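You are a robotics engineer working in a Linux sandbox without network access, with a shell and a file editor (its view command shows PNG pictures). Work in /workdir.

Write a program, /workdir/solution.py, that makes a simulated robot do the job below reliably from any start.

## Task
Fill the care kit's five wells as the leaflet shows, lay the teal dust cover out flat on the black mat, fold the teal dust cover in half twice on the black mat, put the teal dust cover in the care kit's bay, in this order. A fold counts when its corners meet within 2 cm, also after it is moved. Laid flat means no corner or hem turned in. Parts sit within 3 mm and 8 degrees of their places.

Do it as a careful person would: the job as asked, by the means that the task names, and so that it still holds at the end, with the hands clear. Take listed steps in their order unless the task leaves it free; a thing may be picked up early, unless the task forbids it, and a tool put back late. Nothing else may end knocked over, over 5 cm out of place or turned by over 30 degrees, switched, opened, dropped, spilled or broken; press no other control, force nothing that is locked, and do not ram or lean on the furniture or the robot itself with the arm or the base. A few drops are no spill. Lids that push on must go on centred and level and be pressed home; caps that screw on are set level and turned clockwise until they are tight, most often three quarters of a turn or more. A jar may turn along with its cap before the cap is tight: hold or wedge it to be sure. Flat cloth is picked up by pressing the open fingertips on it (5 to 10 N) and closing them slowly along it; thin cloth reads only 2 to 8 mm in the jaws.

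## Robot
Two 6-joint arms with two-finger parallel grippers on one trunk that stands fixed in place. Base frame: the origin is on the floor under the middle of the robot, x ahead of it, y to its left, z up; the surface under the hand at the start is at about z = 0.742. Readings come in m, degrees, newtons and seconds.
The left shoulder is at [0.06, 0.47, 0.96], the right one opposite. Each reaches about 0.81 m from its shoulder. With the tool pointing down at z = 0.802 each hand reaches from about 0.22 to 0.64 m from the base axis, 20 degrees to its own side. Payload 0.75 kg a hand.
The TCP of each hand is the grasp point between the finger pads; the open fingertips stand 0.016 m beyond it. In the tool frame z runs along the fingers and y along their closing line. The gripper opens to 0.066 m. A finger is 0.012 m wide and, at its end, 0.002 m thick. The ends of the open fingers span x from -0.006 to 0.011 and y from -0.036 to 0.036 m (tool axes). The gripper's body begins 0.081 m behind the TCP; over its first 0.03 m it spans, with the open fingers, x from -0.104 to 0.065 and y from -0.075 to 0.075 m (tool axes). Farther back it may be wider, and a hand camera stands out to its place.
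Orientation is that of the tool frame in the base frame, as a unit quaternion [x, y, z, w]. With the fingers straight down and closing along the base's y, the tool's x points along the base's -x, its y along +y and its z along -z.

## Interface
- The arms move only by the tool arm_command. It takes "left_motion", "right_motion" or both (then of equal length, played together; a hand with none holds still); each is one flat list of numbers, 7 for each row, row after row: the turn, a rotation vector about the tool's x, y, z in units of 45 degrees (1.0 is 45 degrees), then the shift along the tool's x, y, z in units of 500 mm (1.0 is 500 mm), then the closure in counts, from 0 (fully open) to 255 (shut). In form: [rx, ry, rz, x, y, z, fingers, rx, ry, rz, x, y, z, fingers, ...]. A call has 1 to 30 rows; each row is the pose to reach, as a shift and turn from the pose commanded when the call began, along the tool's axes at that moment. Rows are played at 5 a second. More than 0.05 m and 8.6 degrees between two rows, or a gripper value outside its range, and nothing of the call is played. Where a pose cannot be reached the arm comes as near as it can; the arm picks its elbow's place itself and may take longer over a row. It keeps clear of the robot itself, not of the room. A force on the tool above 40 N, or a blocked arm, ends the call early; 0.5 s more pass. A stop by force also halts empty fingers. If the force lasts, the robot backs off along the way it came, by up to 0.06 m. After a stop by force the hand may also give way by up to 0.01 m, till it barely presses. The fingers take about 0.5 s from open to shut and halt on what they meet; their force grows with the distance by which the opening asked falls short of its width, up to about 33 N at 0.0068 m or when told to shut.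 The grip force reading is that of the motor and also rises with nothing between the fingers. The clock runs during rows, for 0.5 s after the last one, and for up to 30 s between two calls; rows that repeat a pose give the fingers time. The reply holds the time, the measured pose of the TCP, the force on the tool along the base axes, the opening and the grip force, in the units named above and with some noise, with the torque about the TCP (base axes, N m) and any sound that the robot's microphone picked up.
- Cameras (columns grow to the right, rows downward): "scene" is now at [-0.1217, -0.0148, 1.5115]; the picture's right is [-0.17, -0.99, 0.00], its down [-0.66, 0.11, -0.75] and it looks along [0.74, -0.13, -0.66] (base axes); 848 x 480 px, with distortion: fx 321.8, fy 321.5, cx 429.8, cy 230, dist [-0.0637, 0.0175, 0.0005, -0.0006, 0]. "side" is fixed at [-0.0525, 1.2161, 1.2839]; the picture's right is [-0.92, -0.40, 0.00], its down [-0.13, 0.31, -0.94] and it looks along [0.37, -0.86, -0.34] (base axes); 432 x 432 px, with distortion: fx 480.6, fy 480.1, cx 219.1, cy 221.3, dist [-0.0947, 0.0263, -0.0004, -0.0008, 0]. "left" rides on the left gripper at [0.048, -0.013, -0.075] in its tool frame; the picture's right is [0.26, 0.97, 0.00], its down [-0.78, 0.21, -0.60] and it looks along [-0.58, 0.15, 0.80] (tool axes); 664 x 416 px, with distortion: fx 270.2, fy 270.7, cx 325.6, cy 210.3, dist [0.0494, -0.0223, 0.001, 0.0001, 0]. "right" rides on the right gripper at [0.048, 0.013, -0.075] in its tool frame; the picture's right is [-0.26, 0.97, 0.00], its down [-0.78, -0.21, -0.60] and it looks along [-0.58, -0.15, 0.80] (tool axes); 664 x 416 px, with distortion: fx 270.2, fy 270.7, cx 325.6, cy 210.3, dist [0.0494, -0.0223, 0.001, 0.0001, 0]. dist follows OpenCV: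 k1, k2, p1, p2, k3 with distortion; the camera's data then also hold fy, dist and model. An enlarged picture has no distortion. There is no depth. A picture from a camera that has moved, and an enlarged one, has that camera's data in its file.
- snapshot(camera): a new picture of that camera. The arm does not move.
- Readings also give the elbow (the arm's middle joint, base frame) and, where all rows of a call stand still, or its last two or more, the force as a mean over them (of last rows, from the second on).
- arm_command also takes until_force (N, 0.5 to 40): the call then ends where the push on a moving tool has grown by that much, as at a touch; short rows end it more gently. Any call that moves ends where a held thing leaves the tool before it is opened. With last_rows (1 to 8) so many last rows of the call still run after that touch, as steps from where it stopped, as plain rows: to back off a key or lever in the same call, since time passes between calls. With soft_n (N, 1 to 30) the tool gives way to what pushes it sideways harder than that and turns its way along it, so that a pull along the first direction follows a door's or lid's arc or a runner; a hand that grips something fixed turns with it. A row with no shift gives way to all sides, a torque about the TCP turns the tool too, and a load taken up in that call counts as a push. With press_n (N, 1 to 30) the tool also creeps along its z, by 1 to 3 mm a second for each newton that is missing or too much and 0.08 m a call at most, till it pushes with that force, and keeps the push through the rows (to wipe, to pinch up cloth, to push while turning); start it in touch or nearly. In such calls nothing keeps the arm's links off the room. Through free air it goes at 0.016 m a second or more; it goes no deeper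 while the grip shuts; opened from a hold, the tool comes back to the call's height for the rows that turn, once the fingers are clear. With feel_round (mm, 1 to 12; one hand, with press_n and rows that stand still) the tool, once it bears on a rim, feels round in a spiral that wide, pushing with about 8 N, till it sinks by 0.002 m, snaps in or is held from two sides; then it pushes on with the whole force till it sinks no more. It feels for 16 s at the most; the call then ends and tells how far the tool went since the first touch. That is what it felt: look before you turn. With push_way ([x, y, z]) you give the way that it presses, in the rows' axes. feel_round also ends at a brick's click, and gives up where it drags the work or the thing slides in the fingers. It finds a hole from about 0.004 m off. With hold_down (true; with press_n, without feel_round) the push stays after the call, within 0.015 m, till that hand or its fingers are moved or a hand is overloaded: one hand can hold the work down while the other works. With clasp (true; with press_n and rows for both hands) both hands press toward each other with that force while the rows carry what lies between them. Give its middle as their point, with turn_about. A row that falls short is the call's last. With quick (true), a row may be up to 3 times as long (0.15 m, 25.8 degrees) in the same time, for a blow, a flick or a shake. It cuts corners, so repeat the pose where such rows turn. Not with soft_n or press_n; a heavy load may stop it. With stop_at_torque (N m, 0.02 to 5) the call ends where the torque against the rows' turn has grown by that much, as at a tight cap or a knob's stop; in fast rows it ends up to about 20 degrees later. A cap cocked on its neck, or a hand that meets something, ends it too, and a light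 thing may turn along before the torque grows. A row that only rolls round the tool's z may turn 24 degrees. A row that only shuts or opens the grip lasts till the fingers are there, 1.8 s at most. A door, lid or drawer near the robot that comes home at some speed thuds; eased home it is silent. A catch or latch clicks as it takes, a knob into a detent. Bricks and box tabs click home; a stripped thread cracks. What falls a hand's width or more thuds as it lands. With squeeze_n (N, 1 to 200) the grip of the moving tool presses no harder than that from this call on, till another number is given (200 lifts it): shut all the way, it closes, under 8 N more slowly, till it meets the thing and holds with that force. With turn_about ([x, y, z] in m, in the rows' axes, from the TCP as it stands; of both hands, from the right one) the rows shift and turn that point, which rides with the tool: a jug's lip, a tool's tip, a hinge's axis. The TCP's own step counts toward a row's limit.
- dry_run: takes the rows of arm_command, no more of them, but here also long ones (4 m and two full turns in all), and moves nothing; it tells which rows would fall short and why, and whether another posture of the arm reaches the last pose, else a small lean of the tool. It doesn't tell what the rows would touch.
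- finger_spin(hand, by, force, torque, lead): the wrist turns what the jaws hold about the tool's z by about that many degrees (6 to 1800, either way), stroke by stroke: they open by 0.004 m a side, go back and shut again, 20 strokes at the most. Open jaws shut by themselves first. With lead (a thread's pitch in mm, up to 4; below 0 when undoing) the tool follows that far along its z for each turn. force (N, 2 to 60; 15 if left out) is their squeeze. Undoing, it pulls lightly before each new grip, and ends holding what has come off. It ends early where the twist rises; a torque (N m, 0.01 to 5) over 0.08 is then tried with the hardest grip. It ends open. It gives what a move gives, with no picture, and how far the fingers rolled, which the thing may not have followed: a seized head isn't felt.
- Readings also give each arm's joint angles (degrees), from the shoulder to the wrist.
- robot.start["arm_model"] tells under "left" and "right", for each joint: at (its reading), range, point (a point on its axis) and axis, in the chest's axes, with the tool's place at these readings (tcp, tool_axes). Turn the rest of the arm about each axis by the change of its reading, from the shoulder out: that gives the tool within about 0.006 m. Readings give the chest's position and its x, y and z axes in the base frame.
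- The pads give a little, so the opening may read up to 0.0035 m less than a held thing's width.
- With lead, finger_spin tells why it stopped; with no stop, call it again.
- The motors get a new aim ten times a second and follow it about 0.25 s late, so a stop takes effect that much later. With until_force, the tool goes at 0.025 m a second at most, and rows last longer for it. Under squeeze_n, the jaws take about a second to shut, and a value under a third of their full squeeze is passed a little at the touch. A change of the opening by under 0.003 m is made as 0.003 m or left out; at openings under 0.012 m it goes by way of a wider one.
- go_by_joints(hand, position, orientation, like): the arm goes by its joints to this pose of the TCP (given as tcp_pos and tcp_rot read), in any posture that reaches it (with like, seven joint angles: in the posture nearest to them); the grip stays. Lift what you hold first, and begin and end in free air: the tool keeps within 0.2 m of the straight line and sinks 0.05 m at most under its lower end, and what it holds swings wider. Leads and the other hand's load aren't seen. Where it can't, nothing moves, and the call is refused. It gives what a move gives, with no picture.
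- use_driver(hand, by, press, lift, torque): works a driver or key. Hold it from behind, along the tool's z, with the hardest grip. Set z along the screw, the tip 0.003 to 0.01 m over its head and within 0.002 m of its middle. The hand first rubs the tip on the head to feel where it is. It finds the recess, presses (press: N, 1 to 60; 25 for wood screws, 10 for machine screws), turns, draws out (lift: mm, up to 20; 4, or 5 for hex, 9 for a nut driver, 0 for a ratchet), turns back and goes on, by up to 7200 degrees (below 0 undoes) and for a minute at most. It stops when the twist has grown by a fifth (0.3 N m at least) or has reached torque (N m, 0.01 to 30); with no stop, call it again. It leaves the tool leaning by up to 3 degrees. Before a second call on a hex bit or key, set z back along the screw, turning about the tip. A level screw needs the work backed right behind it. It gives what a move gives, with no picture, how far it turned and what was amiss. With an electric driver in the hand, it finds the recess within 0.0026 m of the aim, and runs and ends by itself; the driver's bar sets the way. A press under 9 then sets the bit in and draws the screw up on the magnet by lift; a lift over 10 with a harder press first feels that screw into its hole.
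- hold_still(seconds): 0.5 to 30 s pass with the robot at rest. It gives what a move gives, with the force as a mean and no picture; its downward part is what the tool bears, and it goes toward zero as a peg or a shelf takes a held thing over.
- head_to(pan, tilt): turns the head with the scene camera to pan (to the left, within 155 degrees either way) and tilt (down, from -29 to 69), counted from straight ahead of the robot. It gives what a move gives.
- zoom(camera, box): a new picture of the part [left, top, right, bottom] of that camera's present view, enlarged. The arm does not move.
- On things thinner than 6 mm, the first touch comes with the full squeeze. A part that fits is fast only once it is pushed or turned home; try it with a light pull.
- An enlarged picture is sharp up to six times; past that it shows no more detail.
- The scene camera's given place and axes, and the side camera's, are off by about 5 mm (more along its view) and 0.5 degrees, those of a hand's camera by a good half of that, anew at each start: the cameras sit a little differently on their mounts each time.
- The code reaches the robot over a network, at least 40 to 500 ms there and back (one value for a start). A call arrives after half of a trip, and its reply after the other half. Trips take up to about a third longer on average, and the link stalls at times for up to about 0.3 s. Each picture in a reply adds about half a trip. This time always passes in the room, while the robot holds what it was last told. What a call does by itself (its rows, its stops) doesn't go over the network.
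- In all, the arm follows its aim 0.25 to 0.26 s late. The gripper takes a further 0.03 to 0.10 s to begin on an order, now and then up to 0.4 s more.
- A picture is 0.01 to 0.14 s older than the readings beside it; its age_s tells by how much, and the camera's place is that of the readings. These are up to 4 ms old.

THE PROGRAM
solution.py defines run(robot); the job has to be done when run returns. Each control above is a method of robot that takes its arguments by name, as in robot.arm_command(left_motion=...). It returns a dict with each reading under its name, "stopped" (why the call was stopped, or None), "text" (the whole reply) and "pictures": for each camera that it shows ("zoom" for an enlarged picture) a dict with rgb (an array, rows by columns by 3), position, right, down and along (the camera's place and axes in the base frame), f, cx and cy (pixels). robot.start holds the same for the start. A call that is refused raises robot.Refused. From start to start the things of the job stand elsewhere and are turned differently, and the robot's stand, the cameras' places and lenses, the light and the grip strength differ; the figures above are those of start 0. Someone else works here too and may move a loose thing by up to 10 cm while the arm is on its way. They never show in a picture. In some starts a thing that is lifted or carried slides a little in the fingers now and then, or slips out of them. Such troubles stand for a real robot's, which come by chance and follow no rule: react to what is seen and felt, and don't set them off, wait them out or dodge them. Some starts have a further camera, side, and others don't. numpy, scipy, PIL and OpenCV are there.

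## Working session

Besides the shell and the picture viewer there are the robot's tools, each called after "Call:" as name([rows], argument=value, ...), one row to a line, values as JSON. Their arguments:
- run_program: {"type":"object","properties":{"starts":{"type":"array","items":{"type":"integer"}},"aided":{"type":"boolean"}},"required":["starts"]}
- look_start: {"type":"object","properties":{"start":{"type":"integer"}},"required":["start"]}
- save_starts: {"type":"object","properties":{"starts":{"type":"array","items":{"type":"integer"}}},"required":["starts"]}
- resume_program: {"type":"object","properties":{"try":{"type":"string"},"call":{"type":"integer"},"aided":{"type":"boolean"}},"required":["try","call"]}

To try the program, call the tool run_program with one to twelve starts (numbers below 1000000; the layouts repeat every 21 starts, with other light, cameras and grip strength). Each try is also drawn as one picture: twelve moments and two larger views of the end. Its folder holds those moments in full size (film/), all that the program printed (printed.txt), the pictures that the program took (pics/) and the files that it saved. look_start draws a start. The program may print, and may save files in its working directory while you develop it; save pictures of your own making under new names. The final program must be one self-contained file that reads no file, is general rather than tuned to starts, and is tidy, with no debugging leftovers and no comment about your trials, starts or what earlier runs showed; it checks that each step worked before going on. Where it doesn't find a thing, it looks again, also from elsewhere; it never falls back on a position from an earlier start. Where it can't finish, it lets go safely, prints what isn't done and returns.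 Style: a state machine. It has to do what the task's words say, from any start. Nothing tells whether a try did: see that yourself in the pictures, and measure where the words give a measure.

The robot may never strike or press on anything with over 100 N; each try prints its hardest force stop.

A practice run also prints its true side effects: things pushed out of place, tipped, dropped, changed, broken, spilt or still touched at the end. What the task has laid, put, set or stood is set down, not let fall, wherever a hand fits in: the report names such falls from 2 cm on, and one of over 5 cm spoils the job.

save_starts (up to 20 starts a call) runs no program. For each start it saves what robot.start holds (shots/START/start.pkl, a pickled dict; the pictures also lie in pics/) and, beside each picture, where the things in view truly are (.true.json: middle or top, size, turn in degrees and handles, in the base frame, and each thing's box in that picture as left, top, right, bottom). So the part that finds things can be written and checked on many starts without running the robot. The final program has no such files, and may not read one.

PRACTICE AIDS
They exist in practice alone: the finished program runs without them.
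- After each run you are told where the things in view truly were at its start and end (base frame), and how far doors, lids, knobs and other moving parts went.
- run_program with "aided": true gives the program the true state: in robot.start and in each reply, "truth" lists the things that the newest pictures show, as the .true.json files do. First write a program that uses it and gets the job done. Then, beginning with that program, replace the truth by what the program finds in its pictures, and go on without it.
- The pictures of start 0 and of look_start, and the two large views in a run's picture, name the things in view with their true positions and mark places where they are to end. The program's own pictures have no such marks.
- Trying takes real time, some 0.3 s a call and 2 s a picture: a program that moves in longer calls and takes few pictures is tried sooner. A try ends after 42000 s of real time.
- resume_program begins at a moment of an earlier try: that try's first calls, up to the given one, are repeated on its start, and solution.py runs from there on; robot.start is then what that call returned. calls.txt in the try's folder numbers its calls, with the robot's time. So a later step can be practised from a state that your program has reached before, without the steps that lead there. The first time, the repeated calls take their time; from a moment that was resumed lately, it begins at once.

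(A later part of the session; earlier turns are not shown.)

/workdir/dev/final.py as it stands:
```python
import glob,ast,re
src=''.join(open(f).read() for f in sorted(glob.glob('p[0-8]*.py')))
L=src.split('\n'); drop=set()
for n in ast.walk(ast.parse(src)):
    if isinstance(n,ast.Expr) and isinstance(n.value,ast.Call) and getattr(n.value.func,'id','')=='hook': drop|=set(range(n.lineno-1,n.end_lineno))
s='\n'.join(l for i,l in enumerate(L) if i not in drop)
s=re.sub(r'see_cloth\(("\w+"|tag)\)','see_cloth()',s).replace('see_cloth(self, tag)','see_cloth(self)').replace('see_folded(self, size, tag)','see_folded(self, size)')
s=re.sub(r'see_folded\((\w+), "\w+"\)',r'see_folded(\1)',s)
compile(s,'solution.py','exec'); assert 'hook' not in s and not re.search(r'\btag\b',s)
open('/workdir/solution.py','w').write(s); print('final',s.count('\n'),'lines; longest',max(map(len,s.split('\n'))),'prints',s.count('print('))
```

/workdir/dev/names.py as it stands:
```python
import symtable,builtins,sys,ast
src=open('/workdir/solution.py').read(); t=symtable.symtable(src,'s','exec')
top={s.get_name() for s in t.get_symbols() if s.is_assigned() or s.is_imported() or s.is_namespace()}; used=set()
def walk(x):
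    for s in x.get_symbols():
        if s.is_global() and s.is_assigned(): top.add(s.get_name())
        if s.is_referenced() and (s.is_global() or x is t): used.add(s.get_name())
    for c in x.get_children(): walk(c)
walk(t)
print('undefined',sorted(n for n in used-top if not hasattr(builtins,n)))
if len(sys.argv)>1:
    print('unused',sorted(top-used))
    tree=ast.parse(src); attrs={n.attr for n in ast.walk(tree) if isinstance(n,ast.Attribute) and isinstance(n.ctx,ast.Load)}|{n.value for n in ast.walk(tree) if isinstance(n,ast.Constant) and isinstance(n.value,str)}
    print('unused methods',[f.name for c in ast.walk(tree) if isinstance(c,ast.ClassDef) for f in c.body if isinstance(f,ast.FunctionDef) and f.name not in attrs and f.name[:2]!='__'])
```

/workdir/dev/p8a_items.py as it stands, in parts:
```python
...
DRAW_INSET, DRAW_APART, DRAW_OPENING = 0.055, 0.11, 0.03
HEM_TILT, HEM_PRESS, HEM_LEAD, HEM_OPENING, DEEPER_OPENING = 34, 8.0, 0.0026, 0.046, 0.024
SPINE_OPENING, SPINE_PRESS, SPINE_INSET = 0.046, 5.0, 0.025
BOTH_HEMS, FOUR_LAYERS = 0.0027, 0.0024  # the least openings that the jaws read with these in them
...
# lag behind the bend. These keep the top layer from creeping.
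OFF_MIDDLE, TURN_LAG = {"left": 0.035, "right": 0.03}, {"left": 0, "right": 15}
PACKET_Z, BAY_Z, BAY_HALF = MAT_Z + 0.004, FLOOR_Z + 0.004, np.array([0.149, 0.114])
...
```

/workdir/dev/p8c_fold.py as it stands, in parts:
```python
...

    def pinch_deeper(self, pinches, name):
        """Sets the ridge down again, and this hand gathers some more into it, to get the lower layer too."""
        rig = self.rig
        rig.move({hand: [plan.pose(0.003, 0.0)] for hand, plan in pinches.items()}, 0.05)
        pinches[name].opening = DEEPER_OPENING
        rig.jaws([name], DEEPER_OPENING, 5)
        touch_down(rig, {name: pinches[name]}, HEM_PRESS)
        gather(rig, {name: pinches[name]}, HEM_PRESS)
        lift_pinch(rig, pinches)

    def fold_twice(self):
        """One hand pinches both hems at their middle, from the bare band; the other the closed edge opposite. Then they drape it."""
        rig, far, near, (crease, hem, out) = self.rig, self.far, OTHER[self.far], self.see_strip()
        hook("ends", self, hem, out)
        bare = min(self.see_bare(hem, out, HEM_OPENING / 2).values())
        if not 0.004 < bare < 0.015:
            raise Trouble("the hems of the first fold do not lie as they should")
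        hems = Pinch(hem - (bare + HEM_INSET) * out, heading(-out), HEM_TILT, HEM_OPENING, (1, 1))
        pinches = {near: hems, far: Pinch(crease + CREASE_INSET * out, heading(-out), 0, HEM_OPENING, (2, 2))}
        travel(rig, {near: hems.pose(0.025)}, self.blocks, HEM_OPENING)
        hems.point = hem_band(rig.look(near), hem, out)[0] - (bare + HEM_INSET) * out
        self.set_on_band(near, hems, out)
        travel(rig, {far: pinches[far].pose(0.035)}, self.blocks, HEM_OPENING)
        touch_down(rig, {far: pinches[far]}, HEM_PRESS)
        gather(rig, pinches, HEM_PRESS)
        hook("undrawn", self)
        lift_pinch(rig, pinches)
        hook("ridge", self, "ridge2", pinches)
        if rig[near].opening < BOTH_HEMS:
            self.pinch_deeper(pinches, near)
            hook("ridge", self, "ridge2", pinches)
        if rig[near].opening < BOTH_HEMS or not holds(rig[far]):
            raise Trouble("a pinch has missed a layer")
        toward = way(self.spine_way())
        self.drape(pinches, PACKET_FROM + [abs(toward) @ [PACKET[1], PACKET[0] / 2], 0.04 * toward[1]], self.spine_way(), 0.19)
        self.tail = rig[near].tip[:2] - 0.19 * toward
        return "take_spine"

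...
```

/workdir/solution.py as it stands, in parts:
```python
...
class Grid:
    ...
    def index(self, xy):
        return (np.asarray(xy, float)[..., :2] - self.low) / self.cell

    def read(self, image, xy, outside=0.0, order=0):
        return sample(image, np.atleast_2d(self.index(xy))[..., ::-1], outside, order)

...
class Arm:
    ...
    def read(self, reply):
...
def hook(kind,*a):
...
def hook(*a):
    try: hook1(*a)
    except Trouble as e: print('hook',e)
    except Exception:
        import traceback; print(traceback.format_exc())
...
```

```bash
cd /workdir/dev && python3 - <<'E'
import re
def sub(f,a,b):
    s=open(f).read(); assert s.count(a)==1,(f,a,s.count(a)); open(f,'w').write(s.replace(a,b))
s=open('p8c_fold.py').read()
i=s.index('    def pinch_deeper'); j=s.index('    def fold_twice'); s=s[:i]+s[j:]; open('p8c_fold.py','w').write(s)
sub('p8c_fold.py','''        if rig[near].opening < BOTH_HEMS:
            self.pinch_deeper(pinches, near)
            hook("ridge", self, "ridge2", pinches)
''','')
sub('p8a_items.py',', DEEPER_OPENING = 34, 8.0, 0.0026, 0.046, 0.024',' = 34, 8.0, 0.0026, 0.046')
sub('p8a_items.py','{"left": 0.035, "right": 0.03}','{"left": 0.028, "right": 0.03}')
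E
python3 final.py; python3 names.py x; sed -n 1,60p ../solution.py; grep -n "#" ../solution.py | cut -c1-220
```

```text
final 2625 lines; longest 141 prints 2
undefined []
unused ['box_points', 'run']
unused methods []
"""Packs a care kit with two arms: five containers into their wells, then the dust cover, spread and folded, into the bay."""
import collections
import copy
import itertools
import math

import cv2
import numpy as np
from scipy import ndimage
from scipy.optimize import least_squares
from scipy.spatial.transform import Rotation

HANDS = ("left", "right")
SIDE = {"left": 1.0, "right": -1.0}
OTHER = {"left": "right", "right": "left"}
UP = np.array([0.0, 0.0, 1.0])

MAT_Z = 0.742
TABLE_Z = MAT_Z - 0.002
MAT_HALF = np.array([0.2, 0.25])
FULL_OPENING = 0.066
TIP = np.array([0.003, 0.0, 0.016])  # middle of the fingers' ends, in the tool frame
CAMERA_PLACE = np.array([0.048, 0.0, -0.075])


class Trouble(Exception):
    """A step did not work."""


# ---------------------------------------------------------------- geometry

def unit(v):
    v = np.asarray(v, float)
    return v / np.maximum(np.linalg.norm(v, axis=-1, keepdims=True), 1e-12)


def length(v):
    return np.linalg.norm(v, axis=-1)


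def rot(vector):
    return cv2.Rodrigues(np.asarray(vector, float))[0]


def rotvec(matrix):
    return Rotation.from_matrix(matrix).as_rotvec()


def cross(a, b):
    return a[..., [1, 2, 0]] * b[..., [2, 0, 1]] - a[..., [2, 0, 1]] * b[..., [1, 2, 0]]


def at(xy, z):
    """Points of the plane, set at height z."""
    xy = np.asarray(xy, float)[..., :2]
    return np.concatenate([xy, np.broadcast_to(np.asarray(z, float)[..., None], xy.shape[:-1] + (1,))], -1)


def heading(v):
    return math.degrees(math.atan2(v[1], v[0]))
22:TIP = np.array([0.003, 0.0, 0.016])  # middle of the fingers' ends, in the tool frame
30:# ---------------------------------------------------------------- geometry
169:# ---------------------------------------------------------------- arms
172:WRIST_BACK = 0.2  # from the TCP back to the wrist
213:        self.bereft = (self.bereft or told) and self.opening < 0.0012  # jaws that lose thin cloth may stay ajar
519:# ---------------------------------------------------------------- the mat, and calibration against it
700:# ---------------------------------------------------------------- keeping clear of things
709:HAND_BOXES = np.array([[[-0.104, -0.075, -0.13], [0.065, 0.075, -0.081]],  # gripper body
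710:                       [[0.034, -0.028, -0.09], [0.063, 0.028, -0.06]],  # hand camera
711:                       [[-0.04, -0.04, -0.24], [0.04, 0.04, -0.13]]])  # wrist
839:# ---------------------------------------------------------------- seeing the containers and the kit
841:# hue: middle and half width of its colour; rings: (height, radius) of its coloured part; label: heights of the
842:# white band; grip: height at which the pads take it
846:ITEMS = (  # in the leaflet's order, which is that of the wells from left to right
853:WELLS = np.array([0.0874, 0.0352, -0.0078, -0.0488, -0.091])  # along the insert, from its middle
1077:# ---------------------------------------------------------------- seeing the cloth
1079:CLOTH = np.array([0.30, 0.44])  # along x and y, once it is laid out
1081:HEM_SPAN, DIAGONAL_SPAN = 0.422, 0.485  # between two pinches, when the cloth is taut
1287:# ---------------------------------------------------------------- handling the containers
1291:# the hand, how high on the item and how deep it grips, its axes there and at the goal, the goal, and whether that is a well
1405:# ---------------------------------------------------------------- handling the cloth
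1407:STIFFNESS = np.array([340.0, 340.0, 340.0, 100.0, 100.0, 100.0])  # N m a radian, for each joint
1410:DECK = Block((0.0, 0.0), 0.895, half=(0.157, 0.8))  # the robot's own
1712:# ---------------------------------------------------------------- the job
1714:SHORTFALLS = np.array([0.005, 0.025, 0.005, 0.012])  # allowed in the flat cloth's left, far, right and near hem
1715:STRIP_TURN = 12.0  # the strip lies so far off the y axis that both hands reach its middle
1716:CREASE_AT, PACKET_FROM = np.array([0.48, 0.1]), np.array([0.275, -0.025])  # where the folds are laid, within both hands' reach
1717:INSET, CREASE_INSET, HEM_INSET = 0.026, 0.015, 0.0045  # of the pinches, from the cloth's edge
1718:STAGGER, BARING = -0.0035, 0.0068  # the first fold is off the middle, so that a band of the lower hem lies bare
1722:BOTH_HEMS, FOUR_LAYERS = 0.0027, 0.0024  # the least openings that the jaws read with these in them
1723:# How still the finger on the packet is kept: over 1 where the arm, stretched far, lags behind the closing jaws.
1726:# Laying down cloth that hangs: the share of the way, and the hands' height as a share of its length.
1728:# Trailing the packet into the bay: places to the left of the bay's middle, and the hand's heights there.
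1731:# By the hand that had the closed side: how far toward that side the packet is trailed from, and by how much the jaws
1732:# lag behind the bend. These keep the top layer from creeping.
1735:CORNERS_MEET, UNSEEN = 0.02, 0.002  # the latter: a margin for what a picture does not show
1736:REFOLD_TILL, SPREAD_TILL = 5400.0, 6000.0  # seconds on the robot's clock
1809:    # ------------------------------------------------------------ filling the wells
2081:    # ------------------------------------------------------------ spreading the cloth
2265:    # ------------------------------------------------------------ folding and stowing
2549:    # ------------------------------------------------------------ recovering and ending
2603:# The state that follows when one of these fails.
2614:MOST_FAILURES = 12  # of any one state
2622:        except (Trouble, robot.Refused, ValueError, IndexError) as trouble:  # the last two: a picture showed too little to fit
```

```bash
cd /workdir/dev && grep -n "box_points" p*.py devkit.py hooks*.py | head; grep -n "def box_points" -B3 -A8 p*.py; sed -n 110,420p p8a_items.py
```

```text
p4_plan.py:4:def box_points(low, high, step=0.025):
p4_plan.py:14:BODY_POINTS = np.vstack([box_points(*box) for box in HAND_BOXES])
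p4_plan.py-1-
p4_plan.py-2-# ---------------------------------------------------------------- keeping clear of things
p4_plan.py-3-
p4_plan.py:4:def box_points(low, high, step=0.025):
p4_plan.py-5-    """Points on the faces of a box."""
p4_plan.py-6-    axes = [np.linspace(a, b, max(2, round((b - a) / step) + 1)) for a, b in zip(low, high)]
p4_plan.py-7-    points = np.stack(np.meshgrid(*axes), -1).reshape(-1, 3)
p4_plan.py-8-    return points[(np.isclose(points, low) | np.isclose(points, high)).any(1)]
p4_plan.py-9-
p4_plan.py-10-
p4_plan.py-11-HAND_BOXES = np.array([[[-0.104, -0.075, -0.13], [0.065, 0.075, -0.081]],  # gripper body
p4_plan.py-12-                       [[0.034, -0.028, -0.09], [0.063, 0.028, -0.06]],  # hand camera
        if self.kit.block.aside(point) < 0:
            return FLOOR_Z if (point[:2] - self.kit.centre) @ self.kit.axes[0] > 0.035 else WELL_Z + 0.002
        return MAT_Z if (abs(self.mat.local(point)) < MAT_HALF).all() else TABLE_Z

    def around(self, number):
        """All that stands on the table, but for this item and the case."""
        return self.leaflet + self.heap_block + [block_of(ITEMS[k], place) for k, place in self.places.items() if k != number]

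    def screens(self, kit):
        return [hull_points(ITEMS[k], kit.seat(k), WELL_Z - FLOOR_Z + 0.004) for k in self.packed]

    def see_half(self, side):
        corners = self.mat.place([[x, side * y] for x in (-0.24, 0.27) for y in (-0.1, 0.66)])
        return self.rig.enlarge(np.vstack([at(corners, TABLE_Z), at(corners, TABLE_Z + 0.08)]))

    def see_kit(self):
        """Finds the case; returns the picture that shows it."""
        for side in (-1, 1, -1):
            camera = self.see_half(side)
            for guess in filter(None, (find_kit(camera, self.on_table), self.kit)):
                kit, shares = fit_kit(camera, guess, self.screens(guess))
                if shares.sum() > 1.2:
                    self.kit = kit
                    hook("kit", self, camera, shares)
                    return camera
        raise Trouble("the care kit is not in sight")

    def seated(self, camera, number):
        item, seat = ITEMS[number], self.kit.seat(number)
        sighting = sight_near(camera, item, seat, 0.0)
        if sighting is None:
            return False
        place, share = fit_place(item, [sighting], seat, np.diag([0.0007, 0.0007, 0.01]))
        hook("seated", self, number, place.foot - seat.foot, share)
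        shift = place.foot - seat.foot
        return share > (0.2 if number in self.packed else 0.3) and length(shift[:2]) < 0.005 and -0.014 < shift[2] < 0.007

    def see_table(self):
        """Finds the leaflet, the case, the containers and the heap of the dust cover."""
        self.leaflet = self.leaflet or find_leaflet(self.rig.head, self.mat)
        cameras = [self.see_kit()]
        self.packed = {k for k in range(len(ITEMS)) if self.seated(cameras[0], k)}
        self.places = {k: self.kit.seat(k) for k in self.packed}
        if len(self.packed) < len(ITEMS):
            cameras.append(self.see_half(1))
            hook("left", self, cameras[1])
            self.see_items(cameras)
            heaps = [find_cloth(camera) for camera in cameras]
            self.heap_block = [Heap(heap) for heap in heaps if heap is not None]
        else:
            self.heap_block = []
        self.blocks = self.around(None) + [self.kit.block]

    def see_items(self, cameras):
        for k in set(range(len(ITEMS))) - set(self.places):
            fits = [fit for fit in (find_item(camera, ITEMS[k], self.base_at) for camera in cameras) if fit]
            if fits:
                self.places[k] = max(fits, key=lambda fit: fit[0])[1]
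                hook("found", self, k, fits)

    def next_item(self):
        """Checks all five wells, and turns to the first container that is not in its own."""
        self.park()
        self.see_table()
        waiting = [k for k in range(len(ITEMS)) if k not in self.packed and self.tries[k] < MOST_ITEM_TRIES]
        if not waiting:
            self.heap_block = []
            self.blocks = self.around(None) + [self.kit.block]
            return "report" if self.stowed else "inspect"
        self.number = min(waiting, key=lambda k: self.tries[k] // 3)
        self.tries[self.number] += 1
        return "plan_item" if self.number in self.places else "search"

    def search(self):
        """Looks for a container with the hand cameras, from above."""
        rig, (x, y) = self.rig, self.mat.centre
        for name, spot in (("left", (x - 0.1, y + 0.45)), ("left", (x + 0.05, y + 0.3)), ("left", (x, max(y, 0.0))),
                           ("right", (x, min(y, 0.0))), ("right", (x - 0.05, y - 0.4))):
            goal = leaned(rig[name], at(spot, 0.98), attitude(rig[name].bearing(spot), -10))
            travel(rig, {name: goal, **self.resting([OTHER[name]])}, self.blocks, FULL_OPENING)
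            self.see_items([rig.look(name)])
            if self.number in self.places:
                return "plan_item"
        self.tries[self.number] += 3
        raise Trouble(f"the {ITEMS[self.number].name} is not in sight")

    def free_spots(self, item, blocks, cost):
        """Level places with room round them, the cheapest first."""
        spots = Grid(self.mat.centre - [0.17, 0.25], self.mat.centre + [0.14, 0.58], 0.02).xy.reshape(-1, 2)
        room = np.min([block.aside(spots) for block in blocks], 0) - item.radius
        edge = abs((abs(self.mat.local(spots)) - MAT_HALF).max(1)) - item.radius
        costs = np.where((room > 0.025) & (edge > 0.006), cost(spots) + 40 * np.maximum(0.07 - room, 0), np.inf)
        return [at(spots[k], self.base_at(spots[k])) for k in np.argsort(costs)[:24] if costs[k] < np.inf]

    def moves(self):
        """Ways to get the container into its well or nearer to that, the most direct first."""
        item, place, seat = ITEMS[self.number], self.places[self.number], self.kit.seat(self.number)
        arms, others = list(self.rig.arms.values()), self.around(self.number)
        blocks = others + [self.kit.block] * bool(self.kit.block.aside(middle_of(item, place)) > 0)

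        def stretch(spots):
            return sum(40 * np.maximum(length(spots - arm.shoulder[:2]) - 0.55, 0) for arm in arms) + 8 * abs(spots[:, 0] - 0.38)

        if stands(place):
            yield plan_move(arms, item, place, seat, others, True)
        for spot in self.free_spots(item, others + [self.kit.block], stretch):
            move = length(spot - place.foot) > 0.03 and plan_move(arms, item, place, Place(spot, UP), blocks)
            if move and plan_move(arms, item, move.goal, seat, others, True):
                yield move
        near = self.free_spots(item, others + [self.kit.block],
                               lambda spots: 10 * length(spots - [0.38, np.clip(place.foot[1], -0.35, 0.45)]))[::3]
        for spot in near:
            yield plan_move(arms, item, place, Place(spot, UP), blocks)
        for spot, arm in itertools.product(near, arms):
            move = plan_move([arm], item, place, lying(item, spot, arm.bearing(spot) + 180, spot[2]), blocks)
            if move and plan_move(arms, item, move.goal, Place(spot, UP), others + [self.kit.block]):
                yield move

    def plan_item(self):
        moves = (move for move in self.moves() if move and (move.packs or not any(
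            move.name == barred.name and length(move.goal.foot - barred.goal.foot) < 0.08 for barred in self.barred)))
        self.move = next(moves, None)
        if self.move is None:
            self.tries[self.number] += 3
            raise Trouble(f"no hand can take the {ITEMS[self.number].name} where it is")
        hook("plan", self)
        return "grasp"

    def grasp(self):
        """Looks at the container again from just above, and takes it."""
        rig, move, item, place = self.rig, self.move, ITEMS[self.number], self.places[self.number]
        name, arm, opening = move.name, rig[move.name], clear_opening(item)
        upright_on_base = place.axis[2] > 0.999 and self.kit.block.aside(place.foot) > 0
        sightings = [] if upright_on_base else [sight_near(rig.enlarge(hull_points(item, place), 12), item, place, 0.01)]
        above = block_of(item, place).top + (0.015 if upright_on_base else 0.06)
        hover = lifted(arm, grip_pose(place, move.take, move.height, move.depth), above)
        self.blocks = self.around(None) + [self.kit.block]
        travel(rig, {name: hover, **self.resting([OTHER[name]])}, self.blocks, opening, 0.87)
        camera = rig.look(name)
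        sightings.append(sight_near(camera, item, place, 0.01 if upright_on_base else 0.05))
        if None in sightings:
            raise Trouble(f"the {item.name} is no longer where it was")
        if upright_on_base:
            seen, share = fit_place(item, sightings, place, 0.01 * np.eye(3)[:2])
        else:
            seen, share = fit_place(item, sightings, place, 0.02 * np.eye(3), 15 * np.eye(3))
        hook("grasp", self, camera, place, seen, share)
        if share < 0.3:
            raise Trouble(f"the {item.name} does not stand as it did")
        self.places[self.number] = seen
        if length(middle_of(item, seen) - middle_of(item, place)) > 0.01 or seen.axis @ place.axis < 0.985:
            self.tries[self.number] += 1
            return "plan_item" if self.tries[self.number] < MOST_ITEM_TRIES else "next_item"
        pose = grip_pose(seen, swing_onto(place.axis, seen.axis) @ move.take, move.height, move.depth)
        if not rig.move({name: [pose]}, 0.08):
            raise Trouble(f"the hand was stopped at the {item.name}")
        rig.settle({name: pose}, 0.0012, 2)
        for _ in range(2):
            if rig.jaws([name], 0.0, squeeze_n=SQUEEZE):
                break
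        if not grips(arm, item):
            self.release(opening)
            raise Slip(f"the fingers missed the {item.name}")
        camera = rig.look(name)
        sighting = sight_near(camera, item, seen, 0.005)
        if upright_on_base and sighting is not None:
            seen = fit_place(item, [sighting], seen, 0.0004 * np.eye(3)[:2])[0]
        self.load = Load(arm, item, seen, camera)
        hook("held", self, camera)
        return "deliver"

    def bring(self, place, axes):
        """Carries the load to this place in the air."""
        load, name = self.load, self.move.name
        goal = load.pose_for(place, axes)
        goal = leaned(load.arm, goal[0] + goal[1] @ TIP, goal[1], 0.587)
        postures = route(self.rig, {name: goal}, self.around(self.number) + [self.kit.block],
                         load.arm.tip[2] + np.arange(0.025, 0.2, 0.02), load.points)
        carry_along(self.rig, postures)
        if not load.held():
            raise Slip(f"the {load.item.name} has slipped")
        self.rig.arrive(postures)

    def deliver(self):
        """Carries the container to just above its goal, and looks how it sits in the hand."""
        move, load = self.move, self.load
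        goal = self.kit.seat(self.number, WELL_Z + 0.032) if move.packs else Place(move.goal.foot + 0.02 * UP, move.goal.axis)
        self.bring(goal, move.put)
        camera = self.rig.look(move.name)
        hook("over", self, camera)
        load.review(camera)
        if not move.packs:
            return "set_down"
        grown = load.item._replace(radius=load.item.radius + 0.0015)
        kit, shares = fit_kit(camera, self.kit, self.screens(self.kit) + [hull_points(grown, load.place, -0.002)])
        hook("wells", self, kit, shares)
        if shares[self.number] > 0.4 or shares.sum() > 0.8:
            self.kit = kit
            return "insert"
        self.see_kit()
        if length(self.kit.seat(self.number).foot[:2] - goal.foot[:2]) > 0.004:
            raise Trouble("the care kit is no longer where it was")
        return "insert"

    def lower(self, place, rows):
        """Takes the load on to a place just below; returns by how much it stays above it."""
        rig, name = self.rig, self.move.name
        rig.send({name: rig.creep(name, self.load.pose_for(place, self.move.put), rows)})
        hook("lowered", self, place)
        if not self.load.held():
            raise Slip(f"the {self.load.item.name} has slipped")
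        return self.load.place.foot[2] - place.foot[2]

    def release(self, opening):
        name, self.load = self.move.name, None
        self.rig.move({name: [self.rig[name].pose]}, opening=opening, squeeze_n=200)

    def set_down(self):
        goal = self.move.goal
        self.lower(Place(goal.foot + 0.006 * UP, goal.axis), 2)
        for depth in (0.002, 0.005):
            if self.lower(Place(goal.foot - depth * UP, goal.axis), 2) > 0.0015:
                break
        seen = self.load.place
        self.places[self.number] = Place(at(seen.foot, goal.foot[2]), goal.axis)
        self.release(clear_opening(ITEMS[self.number]))
        return "plan_item" if stands(goal) and self.tries[self.number] == 1 else "next_item"

    def feel_for_well(self):
        """Lets the foot of the load circle on the rim till it sinks; True if it has."""
        rig, load, name = self.rig, self.load, self.move.name
        rig.move({name: [load.arm.pose]})
        rig.send({name: [np.r_[load.arm.aim, load.arm.grip]] * 3}, press_n=9, feel_round=4, push_way=(-load.axis).tolist())
        load.arm.lose_aim()
        hook("felt", self)
        return not load.review(rig.look(name)) and load.place.foot[2] < WELL_Z - 0.003

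    def insert(self):
        """Lowers the container into its well, feeling for it if it meets the rim, and presses it home."""
        rig, number, load, name = self.rig, self.number, self.load, self.move.name
        for height, rows in ((0.015, 3), (0.007, 2)):
            self.lower(self.kit.seat(number, WELL_Z + height), rows)
        rig.settle({name: load.pose_for(self.kit.seat(number, WELL_Z + 0.005), self.move.put)}, 0.0008, 2)
        blocked = any(self.lower(self.kit.seat(number, WELL_Z - depth), 2) > 0.0027 for depth in (0.0, 0.0035, 0.008))
        if not blocked or self.feel_for_well():
            for depth in (0.002, 0.005):
                if self.lower(Place(at(load.place.foot, FLOOR_Z - depth), UP), 3) > 0.002:
                    break
            camera = rig.look(name)
            hook("home", self, camera)
            if not load.review(camera) and load.place.foot[2] < FLOOR_Z + 0.012:
                self.places[number] = self.kit.seat(number)
                self.packed.add(number)
                self.release(clear_opening(load.item, True))
                self.blocks = self.around(None) + [self.kit.block]
                return "next_item"
        self.tries[number] += 1
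        if self.tries[number] >= MOST_ITEM_TRIES:
            raise Trouble(f"the {load.item.name} does not go into its well")
        return "deliver"

    def recover_item(self):
        """Puts back what the hand still holds, and starts on the container afresh."""
        if self.load is not None and self.load.held():
            place = self.places[self.number]
            self.barred.append(self.move)
            self.bring(Place(place.foot + 0.02 * UP, place.axis), self.move.take)
            self.move = self.move._replace(goal=place, put=self.move.take, packs=False)
            self.set_down()
        elif self.load is not None:
            self.release(clear_opening(self.load.item))
            self.rig.wait(2.0)
        return "next_item"
```

```bash
cd /workdir && cp solution.py dev/final157.txt && grep -c "open(\|pickle\|hook\|truth" solution.py
```

```text
0
```

Call:
run_program(starts=[56,57,58,59,60,61,62,63,64,65,66,67], aided=false)

```text
start 56: the program ran to its end; ended at 727 s after 358 calls; force stops 0; side effects: none; picture: runs/157_start56/film.png
truly, at the start (base frame, m): small grease tub middle [0.394, 0.257, 0.764], turned 177.0 degrees; oil dropper bottle middle [0.665, 0.22, 0.789], turned -61.0 degrees; spare tap tube middle [0.486, 0.221, 0.784], turned -85.0 degrees; push grease gun middle [0.539, 0.243, 0.789], turned 66.0 degrees; fuse vial middle [0.558, 0.312, 0.768], turned 82.0 degrees; teal dust cover middle [0.496, -0.122, 0.766], its own corners [[0.515, -0.067, 0.743], [0.603, -0.107, 0.743], [0.464, -0.082, 0.784], [0.334, -0.15, 0.743]], 21% lying open; black mat top [0.48, -0.08, 0.742], turned -90.0 degrees; care kit's bay top [0.515, -0.475, 0.744], turned -90.0 degrees
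truly, at the end (base frame, m): small grease tub middle [0.33, -0.391, 0.768], turned 102.0 degrees; oil dropper bottle middle [0.332, -0.443, 0.793], turned -72.0 degrees; spare tap tube middle [0.331, -0.486, 0.788], turned -100.0 degrees; push grease gun middle [0.332, -0.527, 0.793], turned 37.0 degrees; fuse vial middle [0.332, -0.569, 0.772], turned 45.0 degrees; teal dust cover middle [0.486, -0.497, 0.749], its own corners [[0.524, -0.381, 0.746], [0.528, -0.382, 0.745], [0.543, -0.378, 0.752], [0.539, -0.373, 0.746]], 26% lying open; black mat top [0.48, -0.08, 0.742], turned -90.0 degrees; care kit's bay top [0.517, -0.477, 0.744], turned -90.0 degrees; care kit case middle [0.484, -0.477, 0.757], turned -90.0 degrees
The care kit is packed.

start 57: the program ran to its end; ended at 6241 s after 2650 calls; force stops 0; side effects: none; picture: runs/157_start57/film.png
truly, at the start (base frame, m): small grease tub middle [0.478, 0.512, 0.764], turned -47.0 degrees; oil dropper bottle middle [0.58, 0.491, 0.789], turned 86.0 degrees; spare tap tube middle [0.395, 0.416, 0.784], turned -75.0 degrees; push grease gun middle [0.324, 0.458, 0.789], turned -50.0 degrees; fuse vial middle [0.472, 0.428, 0.768], turned 49.0 degrees; teal dust cover middle [0.471, 0.042, 0.766], its own corners [[0.495, 0.092, 0.743], [0.583, 0.058, 0.743], [0.425, 0.012, 0.779], [0.32, -0.015, 0.743]], 20% lying open; black mat top [0.48, 0.12, 0.742], turned -90.0 degrees; care kit's bay top [0.515, -0.275, 0.744], turned -90.0 degrees; care kit case middle [0.482, -0.275, 0.757], turned -90.0 degrees
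truly, at the end (base frame, m): small grease tub middle [0.344, -0.189, 0.768], turned -78.0 degrees; oil dropper bottle middle [0.342, -0.24, 0.793], turned -37.0 degrees; spare tap tube middle [0.341, -0.284, 0.788], turned -151.0 degrees; push grease gun middle [0.34, -0.325, 0.793], turned 170.0 degrees; fuse vial middle [0.338, -0.366, 0.772], turned -88.0 degrees; teal dust cover middle [0.525, 0.115, 0.754], its own corners [[0.405, 0.114, 0.754], [0.528, -0.09, 0.774], [0.437, 0.191, 0.751], [0.541, 0.358, 0.747]], 32% lying open; black mat top [0.48, 0.12, 0.742], turned -90.0 degrees; care kit's bay top [0.526, -0.282, 0.744], turned -92.0 degrees
trail: the load slipped out of the fingers
fold_twice: a pinch has missed a layer
lay_out: the load slipped out of the fingers
fold_twice: a pinch has missed a layer
fold_twice: a pinch has missed a layer
lay_out: the load slipped out of the fingers
trail: the load slipped out of the fingers
Not done: the dust cover has not been laid out flat; the dust cover is not folded twice with its corners together; the dust cover is not in the bay.

start 58: the program ran to its end; ended at 729 s after 377 calls; force stops 0; side effects: none; picture: runs/157_start58/film.png
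truly, at the start (base frame, m): small grease tub middle [0.4, 0.208, 0.764], turned 76.0 degrees; oil dropper bottle middle [0.547, 0.224, 0.789], turned -18.0 degrees; spare tap tube middle [0.307, 0.225, 0.784], turned -81.0 degrees; push grease gun middle [0.285, 0.3, 0.789], turned 111.0 degrees; fuse vial middle [0.569, 0.323, 0.768], turned -88.0 degrees; teal dust cover middle [0.501, -0.098, 0.766], its own corners [[0.502, -0.043, 0.743], [0.598, -0.072, 0.749], [0.442, -0.102, 0.78], [0.358, -0.174, 0.743]], 20% lying open; black mat top [0.48, -0.08, 0.742], turned -90.0 degrees; care kit's bay top [0.515, -0.475, 0.744], turned -90.0 degrees; care kit case middle [0.482, -0.475, 0.757], turned -90.0 degrees
truly, at the end (base frame, m): small grease tub middle [0.33, -0.391, 0.768], turned 16.0 degrees; oil dropper bottle middle [0.33, -0.442, 0.793], turned -34.0 degrees; spare tap tube middle [0.331, -0.486, 0.788], turned -80.0 degrees; push grease gun middle [0.331, -0.527, 0.793], turned 95.0 degrees; fuse vial middle [0.331, -0.57, 0.772], turned -134.0 degrees; teal dust cover middle [0.495, -0.488, 0.748], its own corners [[0.565, -0.375, 0.746], [0.568, -0.379, 0.745], [0.557, -0.385, 0.756], [0.554, -0.376, 0.751]], 26% lying open; black mat top [0.48, -0.08, 0.742], turned -90.0 degrees; care kit's bay top [0.515, -0.477, 0.744], turned -90.0 degrees; care kit case middle [0.482, -0.477, 0.757], turned -90.0 degrees
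The care kit is packed.

start 59: the program ran to its end; ended at 2869 s after 1172 calls; force stops 0; side effects: none; picture: runs/157_start59/film.png
truly, at the start (base frame, m): small grease tub middle [0.457, 0.537, 0.764], turned 55.0 degrees; oil dropper bottle middle [0.636, 0.515, 0.789], turned -22.0 degrees; spare tap tube middle [0.375, 0.553, 0.784], turned -77.0 degrees; push grease gun middle [0.407, 0.44, 0.789], turned 129.0 degrees; fuse vial middle [0.334, 0.512, 0.768], turned 132.0 degrees; teal dust cover middle [0.469, 0.068, 0.769], its own corners [[0.484, 0.126, 0.743], [0.574, 0.066, 0.743], [0.429, 0.102, 0.761], [0.309, 0.032, 0.743]], 20% lying open; black mat top [0.48, 0.12, 0.742], turned -90.0 degrees; care kit's bay top [0.515, -0.275, 0.744], turned -90.0 degrees; care kit case middle [0.482, -0.275, 0.757], turned -90.0 degrees
truly, at the end (base frame, m): small grease tub middle [0.334, -0.193, 0.768], turned -67.0 degrees; oil dropper bottle middle [0.334, -0.245, 0.793], turned -114.0 degrees; spare tap tube middle [0.333, -0.288, 0.788], turned -138.0 degrees; push grease gun middle [0.332, -0.329, 0.793], turned 37.0 degrees; fuse vial middle [0.331, -0.371, 0.772], turned 26.0 degrees; teal dust cover middle [0.508, -0.31, 0.752], its own corners [[0.426, -0.225, 0.753], [0.433, -0.214, 0.749], [0.422, -0.212, 0.75], [0.427, -0.224, 0.749]], 23% lying open; black mat top [0.48, 0.12, 0.742], turned -90.0 degrees; care kit's bay top [0.518, -0.284, 0.744], turned -91.0 degrees
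fold_twice: a pinch has missed a layer
fold_twice: a pinch has missed a layer
The care kit is packed.

start 60: the program ran to its end; ended at 1174 s after 563 calls; force stops 0; side effects: none; picture: runs/157_start60/film.png
truly, at the start (base frame, m): small grease tub middle [0.43, 0.265, 0.764], turned 73.0 degrees; oil dropper bottle middle [0.293, 0.34, 0.789], turned 51.0 degrees; spare tap tube middle [0.368, 0.293, 0.784], turned -76.0 degrees; push grease gun middle [0.478, 0.373, 0.789], turned 173.0 degrees; fuse vial middle [0.531, 0.295, 0.768], turned 41.0 degrees; teal dust cover middle [0.507, -0.08, 0.764], its own corners [[0.527, -0.022, 0.743], [0.617, -0.068, 0.744], [0.451, -0.044, 0.753], [0.342, -0.127, 0.743]], 21% lying open; black mat top [0.48, -0.08, 0.742], turned -90.0 degrees; care kit's bay top [0.515, -0.475, 0.744], turned -90.0 degrees; care kit case middle [0.482, -0.475, 0.757], turned -90.0 degrees
truly, at the end (base frame, m): small grease tub middle [0.329, -0.399, 0.768], turned -1.0 degrees; oil dropper bottle middle [0.33, -0.45, 0.793], turned 36.0 degrees; spare tap tube middle [0.329, -0.494, 0.788], turned -92.0 degrees; push grease gun middle [0.33, -0.534, 0.793], turned 129.0 degrees; fuse vial middle [0.33, -0.576, 0.772], turned 4.0 degrees; teal dust cover middle [0.502, -0.496, 0.748], its own corners [[0.57, -0.385, 0.745], [0.566, -0.383, 0.745], [0.563, -0.384, 0.755], [0.559, -0.395, 0.754]], 25% lying open; black mat top [0.48, -0.08, 0.742], turned -90.0 degrees; care kit's bay top [0.515, -0.484, 0.744], turned -90.0 degrees; care kit case middle [0.482, -0.484, 0.757], turned -90.0 degrees
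lay_out: the load slipped out of the fingers
The care kit is packed.

start 61: the program ran to its end; ended at 719 s after 354 calls; force stops 0; side effects: none; picture: runs/157_start61/film.png
truly, at the start (base frame, m): small grease tub middle [0.446, 0.438, 0.764], turned 120.0 degrees; oil dropper bottle middle [0.554, 0.47, 0.789], turned -43.0 degrees; spare tap tube middle [0.388, 0.504, 0.784], turned -91.0 degrees; push grease gun middle [0.296, 0.484, 0.789], turned -16.0 degrees; fuse vial middle [0.341, 0.549, 0.768], turned 14.0 degrees; teal dust cover middle [0.533, 0.155, 0.767], its own corners [[0.57, 0.204, 0.743], [0.64, 0.137, 0.744], [0.549, 0.209, 0.81], [0.371, 0.154, 0.743]], 20% lying open; black mat top [0.48, 0.12, 0.742], turned -90.0 degrees; care kit's bay top [0.515, -0.275, 0.744], turned -90.0 degrees; care kit case middle [0.482, -0.275, 0.757], turned -90.0 degrees
truly, at the end (base frame, m): small grease tub middle [0.333, -0.188, 0.768], turned 44.0 degrees; oil dropper bottle middle [0.332, -0.24, 0.793], turned -88.0 degrees; spare tap tube middle [0.332, -0.284, 0.788], turned -122.0 degrees; push grease gun middle [0.331, -0.325, 0.793], turned -75.0 degrees; fuse vial middle [0.331, -0.366, 0.772], turned -62.0 degrees; teal dust cover middle [0.507, -0.295, 0.749], its own corners [[0.419, -0.2, 0.748], [0.423, -0.203, 0.745], [0.42, -0.207, 0.751], [0.421, -0.201, 0.752]], 24% lying open; black mat top [0.48, 0.12, 0.742], turned -90.0 degrees; care kit's bay top [0.517, -0.277, 0.744], turned -91.0 degrees
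The care kit is packed.

start 62: the program ran to its end; ended at 893 s after 397 calls; force stops 0; side effects: none; picture: runs/157_start62/film.png
truly, at the start (base frame, m): small grease tub middle [0.364, 0.237, 0.764], turned -119.0 degrees; oil dropper bottle middle [0.635, 0.226, 0.789], turned 132.0 degrees; spare tap tube middle [0.449, 0.205, 0.784], turned -115.0 degrees; push grease gun middle [0.296, 0.43, 0.789], turned 84.0 degrees; fuse vial middle [0.289, 0.202, 0.768], turned 37.0 degrees; teal dust cover middle [0.46, -0.155, 0.764], its own corners [[0.485, -0.097, 0.743], [0.571, -0.148, 0.743], [0.357, -0.237, 0.758], [0.312, -0.182, 0.743]], 21% lying open; black mat top [0.48, -0.08, 0.742], turned -90.0 degrees; care kit's bay top [0.515, -0.475, 0.744], turned -90.0 degrees; care kit case middle [0.482, -0.475, 0.757], turned -90.0 degrees
truly, at the end (base frame, m): small grease tub middle [0.331, -0.39, 0.768], turned 166.0 degrees; oil dropper bottle middle [0.331, -0.442, 0.793], turned 118.0 degrees; spare tap tube middle [0.331, -0.484, 0.788], turned -127.0 degrees; push grease gun middle [0.331, -0.525, 0.793], turned 40.0 degrees; fuse vial middle [0.331, -0.567, 0.772], turned 22.0 degrees; teal dust cover middle [0.503, -0.489, 0.748], its own corners [[0.572, -0.378, 0.745], [0.569, -0.376, 0.746], [0.566, -0.376, 0.753], [0.564, -0.388, 0.752]], 25% lying open; black mat top [0.48, -0.08, 0.742], turned -90.0 degrees; care kit's bay top [0.516, -0.476, 0.744], turned -90.0 degrees; care kit case middle [0.483, -0.476, 0.757], turned -90.0 degrees
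The care kit is packed.

start 63: the program ran to its end; ended at 5728 s after 2350 calls; force stops 1, the hardest at 52 N; side effects: none; picture: runs/157_start63/film.png
truly, at the start (base frame, m): small grease tub middle [0.309, 0.429, 0.764], turned 64.0 degrees; oil dropper bottle middle [0.455, 0.404, 0.789], turned -153.0 degrees; spare tap tube middle [0.472, 0.466, 0.784], turned -106.0 degrees; push grease gun middle [0.605, 0.455, 0.789], turned 47.0 degrees; fuse vial middle [0.557, 0.459, 0.768], turned -100.0 degrees; teal dust cover middle [0.506, 0.051, 0.767], its own corners [[0.529, 0.1, 0.743], [0.612, 0.043, 0.744], [0.464, 0.088, 0.779], [0.361, 0.024, 0.743]], 18% lying open; black mat top [0.48, 0.12, 0.742], turned -90.0 degrees; care kit's bay top [0.515, -0.275, 0.744], turned -90.0 degrees; care kit case middle [0.482, -0.275, 0.757], turned -90.0 degrees
truly, at the end (base frame, m): small grease tub middle [0.333, -0.19, 0.768], turned -28.0 degrees; oil dropper bottle middle [0.332, -0.242, 0.793], turned 129.0 degrees; spare tap tube middle [0.331, -0.285, 0.788], turned -138.0 degrees; push grease gun middle [0.329, -0.325, 0.793], turned -17.0 degrees; fuse vial middle [0.327, -0.368, 0.772], turned -152.0 degrees; teal dust cover middle [0.516, -0.296, 0.749], its own corners [[0.442, -0.188, 0.754], [0.439, -0.213, 0.766], [0.446, -0.191, 0.749], [0.463, -0.201, 0.746]], 25% lying open; black mat top [0.48, 0.12, 0.742], turned -90.0 degrees; care kit's bay top [0.515, -0.282, 0.744], turned -92.0 degrees
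lay_out: the load slipped out of the fingers
fold_twice: a pinch has missed a layer
fold_twice: the hems of the first fold do not lie as they should
fold_twice: a pinch has missed a layer
unfold: there is no clear way for the hand
unfold: there is no clear way for the hand
unfold: there is no clear way for the hand
unfold: there is no clear way for the hand
Not done: the dust cover is not folded twice with its corners together.

start 64: the program ran to its end; ended at 640 s after 356 calls; force stops 0; side effects: none; picture: runs/157_start64/film.png
truly, at the start (base frame, m): small grease tub middle [0.551, 0.331, 0.765], turned -171.0 degrees; oil dropper bottle middle [0.507, 0.396, 0.789], turned 150.0 degrees; spare tap tube middle [0.313, 0.494, 0.784], turned -66.0 degrees; push grease gun middle [0.388, 0.386, 0.789], turned -175.0 degrees; fuse vial middle [0.573, 0.502, 0.768], turned -5.0 degrees; teal dust cover middle [0.497, 0.06, 0.762], its own corners [[0.512, 0.115, 0.743], [0.608, 0.097, 0.743], [0.414, 0.062, 0.754], [0.345, 0.026, 0.743]], 21% lying open; black mat top [0.48, 0.07, 0.742], turned -90.0 degrees; care kit's bay top [0.515, -0.325, 0.744], turned -90.0 degrees; care kit case middle [0.482, -0.325, 0.757], turned -90.0 degrees
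truly, at the end (base frame, m): small grease tub middle [0.332, -0.241, 0.768], turned 82.0 degrees; oil dropper bottle middle [0.332, -0.294, 0.793], turned -165.0 degrees; spare tap tube middle [0.331, -0.336, 0.788], turned -98.0 degrees; push grease gun middle [0.332, -0.377, 0.793], turned 79.0 degrees; fuse vial middle [0.331, -0.419, 0.772], turned -5.0 degrees; teal dust cover middle [0.505, -0.349, 0.751], its own corners [[0.424, -0.259, 0.745], [0.425, -0.253, 0.746], [0.409, -0.256, 0.745], [0.409, -0.272, 0.749]], 25% lying open; black mat top [0.48, 0.07, 0.742], turned -90.0 degrees; care kit's bay top [0.516, -0.329, 0.744], turned -90.0 degrees; care kit case middle [0.483, -0.329, 0.757], turned -90.0 degrees
The care kit is packed.

start 65: the program ran to its end; ended at 1946 s after 869 calls; force stops 0; side effects: none; picture: runs/157_start65/film.png
truly, at the start (base frame, m): small grease tub middle [0.314, 0.096, 0.764], turned -86.0 degrees; oil dropper bottle middle [0.376, 0.255, 0.789], turned -178.0 degrees; spare tap tube middle [0.378, 0.164, 0.784], turned -102.0 degrees; push grease gun middle [0.469, 0.33, 0.789], turned 18.0 degrees; fuse vial middle [0.549, 0.128, 0.768], turned 152.0 degrees; teal dust cover middle [0.489, -0.123, 0.767], its own corners [[0.524, -0.077, 0.743], [0.592, -0.155, 0.743], [0.504, -0.099, 0.806], [0.324, -0.089, 0.743]], 21% lying open; black mat top [0.48, -0.18, 0.742], turned -90.0 degrees; care kit's bay top [0.515, -0.575, 0.744], turned -90.0 degrees; care kit case middle [0.482, -0.575, 0.757], turned -90.0 degrees
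truly, at the end (base frame, m): small grease tub middle [0.333, -0.492, 0.768], turned 154.0 degrees; oil dropper bottle middle [0.333, -0.544, 0.793], turned 16.0 degrees; spare tap tube middle [0.333, -0.587, 0.788], turned -101.0 degrees; push grease gun middle [0.453, 0.578, 0.754], turned -110.0 degrees; fuse vial middle [0.333, -0.671, 0.772], turned 63.0 degrees; teal dust cover middle [0.486, -0.599, 0.749], its own corners [[0.533, -0.481, 0.755], [0.538, -0.484, 0.745], [0.532, -0.482, 0.757], [0.532, -0.481, 0.756]], 25% lying open; black mat top [0.48, -0.18, 0.742], turned -90.0 degrees; care kit's bay top [0.518, -0.579, 0.744], turned -90.0 degrees; care kit case middle [0.485, -0.579, 0.757], turned -90.0 degrees
deliver: the load slipped out of the fingers
plan_item: no hand can take the grease gun where it is
plan_item: no hand can take the grease gun where it is
plan_item: no hand can take the grease gun where it is
lay_out: the load slipped out of the fingers
smooth: the left hand cannot work at the corner at [0.326 0.069]
smooth: the left hand cannot work at the corner at [0.325 0.07 ]
Not done: the grease gun is not in its well.

start 66: the program ran to its end; ended at 744 s after 388 calls; force stops 0; side effects: none; picture: runs/157_start66/film.png
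truly, at the start (base frame, m): small grease tub middle [0.44, 0.466, 0.764], turned 74.0 degrees; oil dropper bottle middle [0.327, 0.223, 0.789], turned 61.0 degrees; spare tap tube middle [0.359, 0.294, 0.784], turned -77.0 degrees; push grease gun middle [0.532, 0.251, 0.789], turned 36.0 degrees; fuse vial middle [0.407, 0.275, 0.768], turned -98.0 degrees; teal dust cover middle [0.46, -0.152, 0.767], its own corners [[0.502, -0.112, 0.743], [0.579, -0.156, 0.743], [0.43, -0.1, 0.767], [0.304, -0.143, 0.743]], 20% lying open; black mat top [0.48, -0.08, 0.742], turned -90.0 degrees; care kit's bay top [0.515, -0.475, 0.744], turned -90.0 degrees
truly, at the end (base frame, m): small grease tub middle [0.332, -0.392, 0.768], turned -30.0 degrees; oil dropper bottle middle [0.332, -0.444, 0.793], turned 46.0 degrees; spare tap tube middle [0.332, -0.487, 0.788], turned -93.0 degrees; push grease gun middle [0.331, -0.528, 0.793], turned 6.0 degrees; fuse vial middle [0.332, -0.57, 0.772], turned -127.0 degrees; teal dust cover middle [0.487, -0.494, 0.75], its own corners [[0.551, -0.379, 0.745], [0.528, -0.381, 0.748], [0.554, -0.388, 0.754], [0.549, -0.378, 0.746]], 25% lying open; black mat top [0.48, -0.08, 0.742], turned -90.0 degrees; care kit's bay top [0.516, -0.479, 0.744], turned -90.0 degrees; care kit case middle [0.483, -0.479, 0.757], turned -90.0 degrees
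grasp: the grease tub does not stand as it did
The care kit is packed.

start 67: the program ran to its end; ended at 763 s after 393 calls; force stops 0; side effects: none; picture: runs/157_start67/film.png
truly, at the start (base frame, m): small grease tub middle [0.618, 0.352, 0.764], turned -72.0 degrees; oil dropper bottle middle [0.356, 0.219, 0.789], turned 28.0 degrees; spare tap tube middle [0.398, 0.281, 0.784], turned -112.0 degrees; push grease gun middle [0.501, 0.252, 0.789], turned -107.0 degrees; fuse vial middle [0.628, 0.201, 0.768], turned 5.0 degrees; teal dust cover middle [0.516, -0.122, 0.766], its own corners [[0.553, -0.078, 0.743], [0.619, -0.152, 0.745], [0.474, -0.091, 0.777], [0.375, -0.097, 0.743]], 18% lying open; black mat top [0.48, -0.08, 0.742], turned -90.0 degrees; care kit's bay top [0.515, -0.475, 0.744], turned -90.0 degrees
truly, at the end (base frame, m): small grease tub middle [0.332, -0.39, 0.768], turned -162.0 degrees; oil dropper bottle middle [0.331, -0.443, 0.793], turned 13.0 degrees; spare tap tube middle [0.332, -0.485, 0.788], turned -126.0 degrees; push grease gun middle [0.332, -0.526, 0.793], turned -137.0 degrees; fuse vial middle [0.332, -0.568, 0.772], turned -22.0 degrees; teal dust cover middle [0.496, -0.496, 0.749], its own corners [[0.559, -0.383, 0.747], [0.559, -0.384, 0.745], [0.559, -0.394, 0.75], [0.557, -0.382, 0.748]], 25% lying open; black mat top [0.48, -0.08, 0.742], turned -90.0 degrees; care kit's bay top [0.517, -0.477, 0.744], turned -90.0 degrees; care kit case middle [0.484, -0.477, 0.757], turned -90.0 degrees
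lay_out: the load slipped out of the fingers
The care kit is packed.
```

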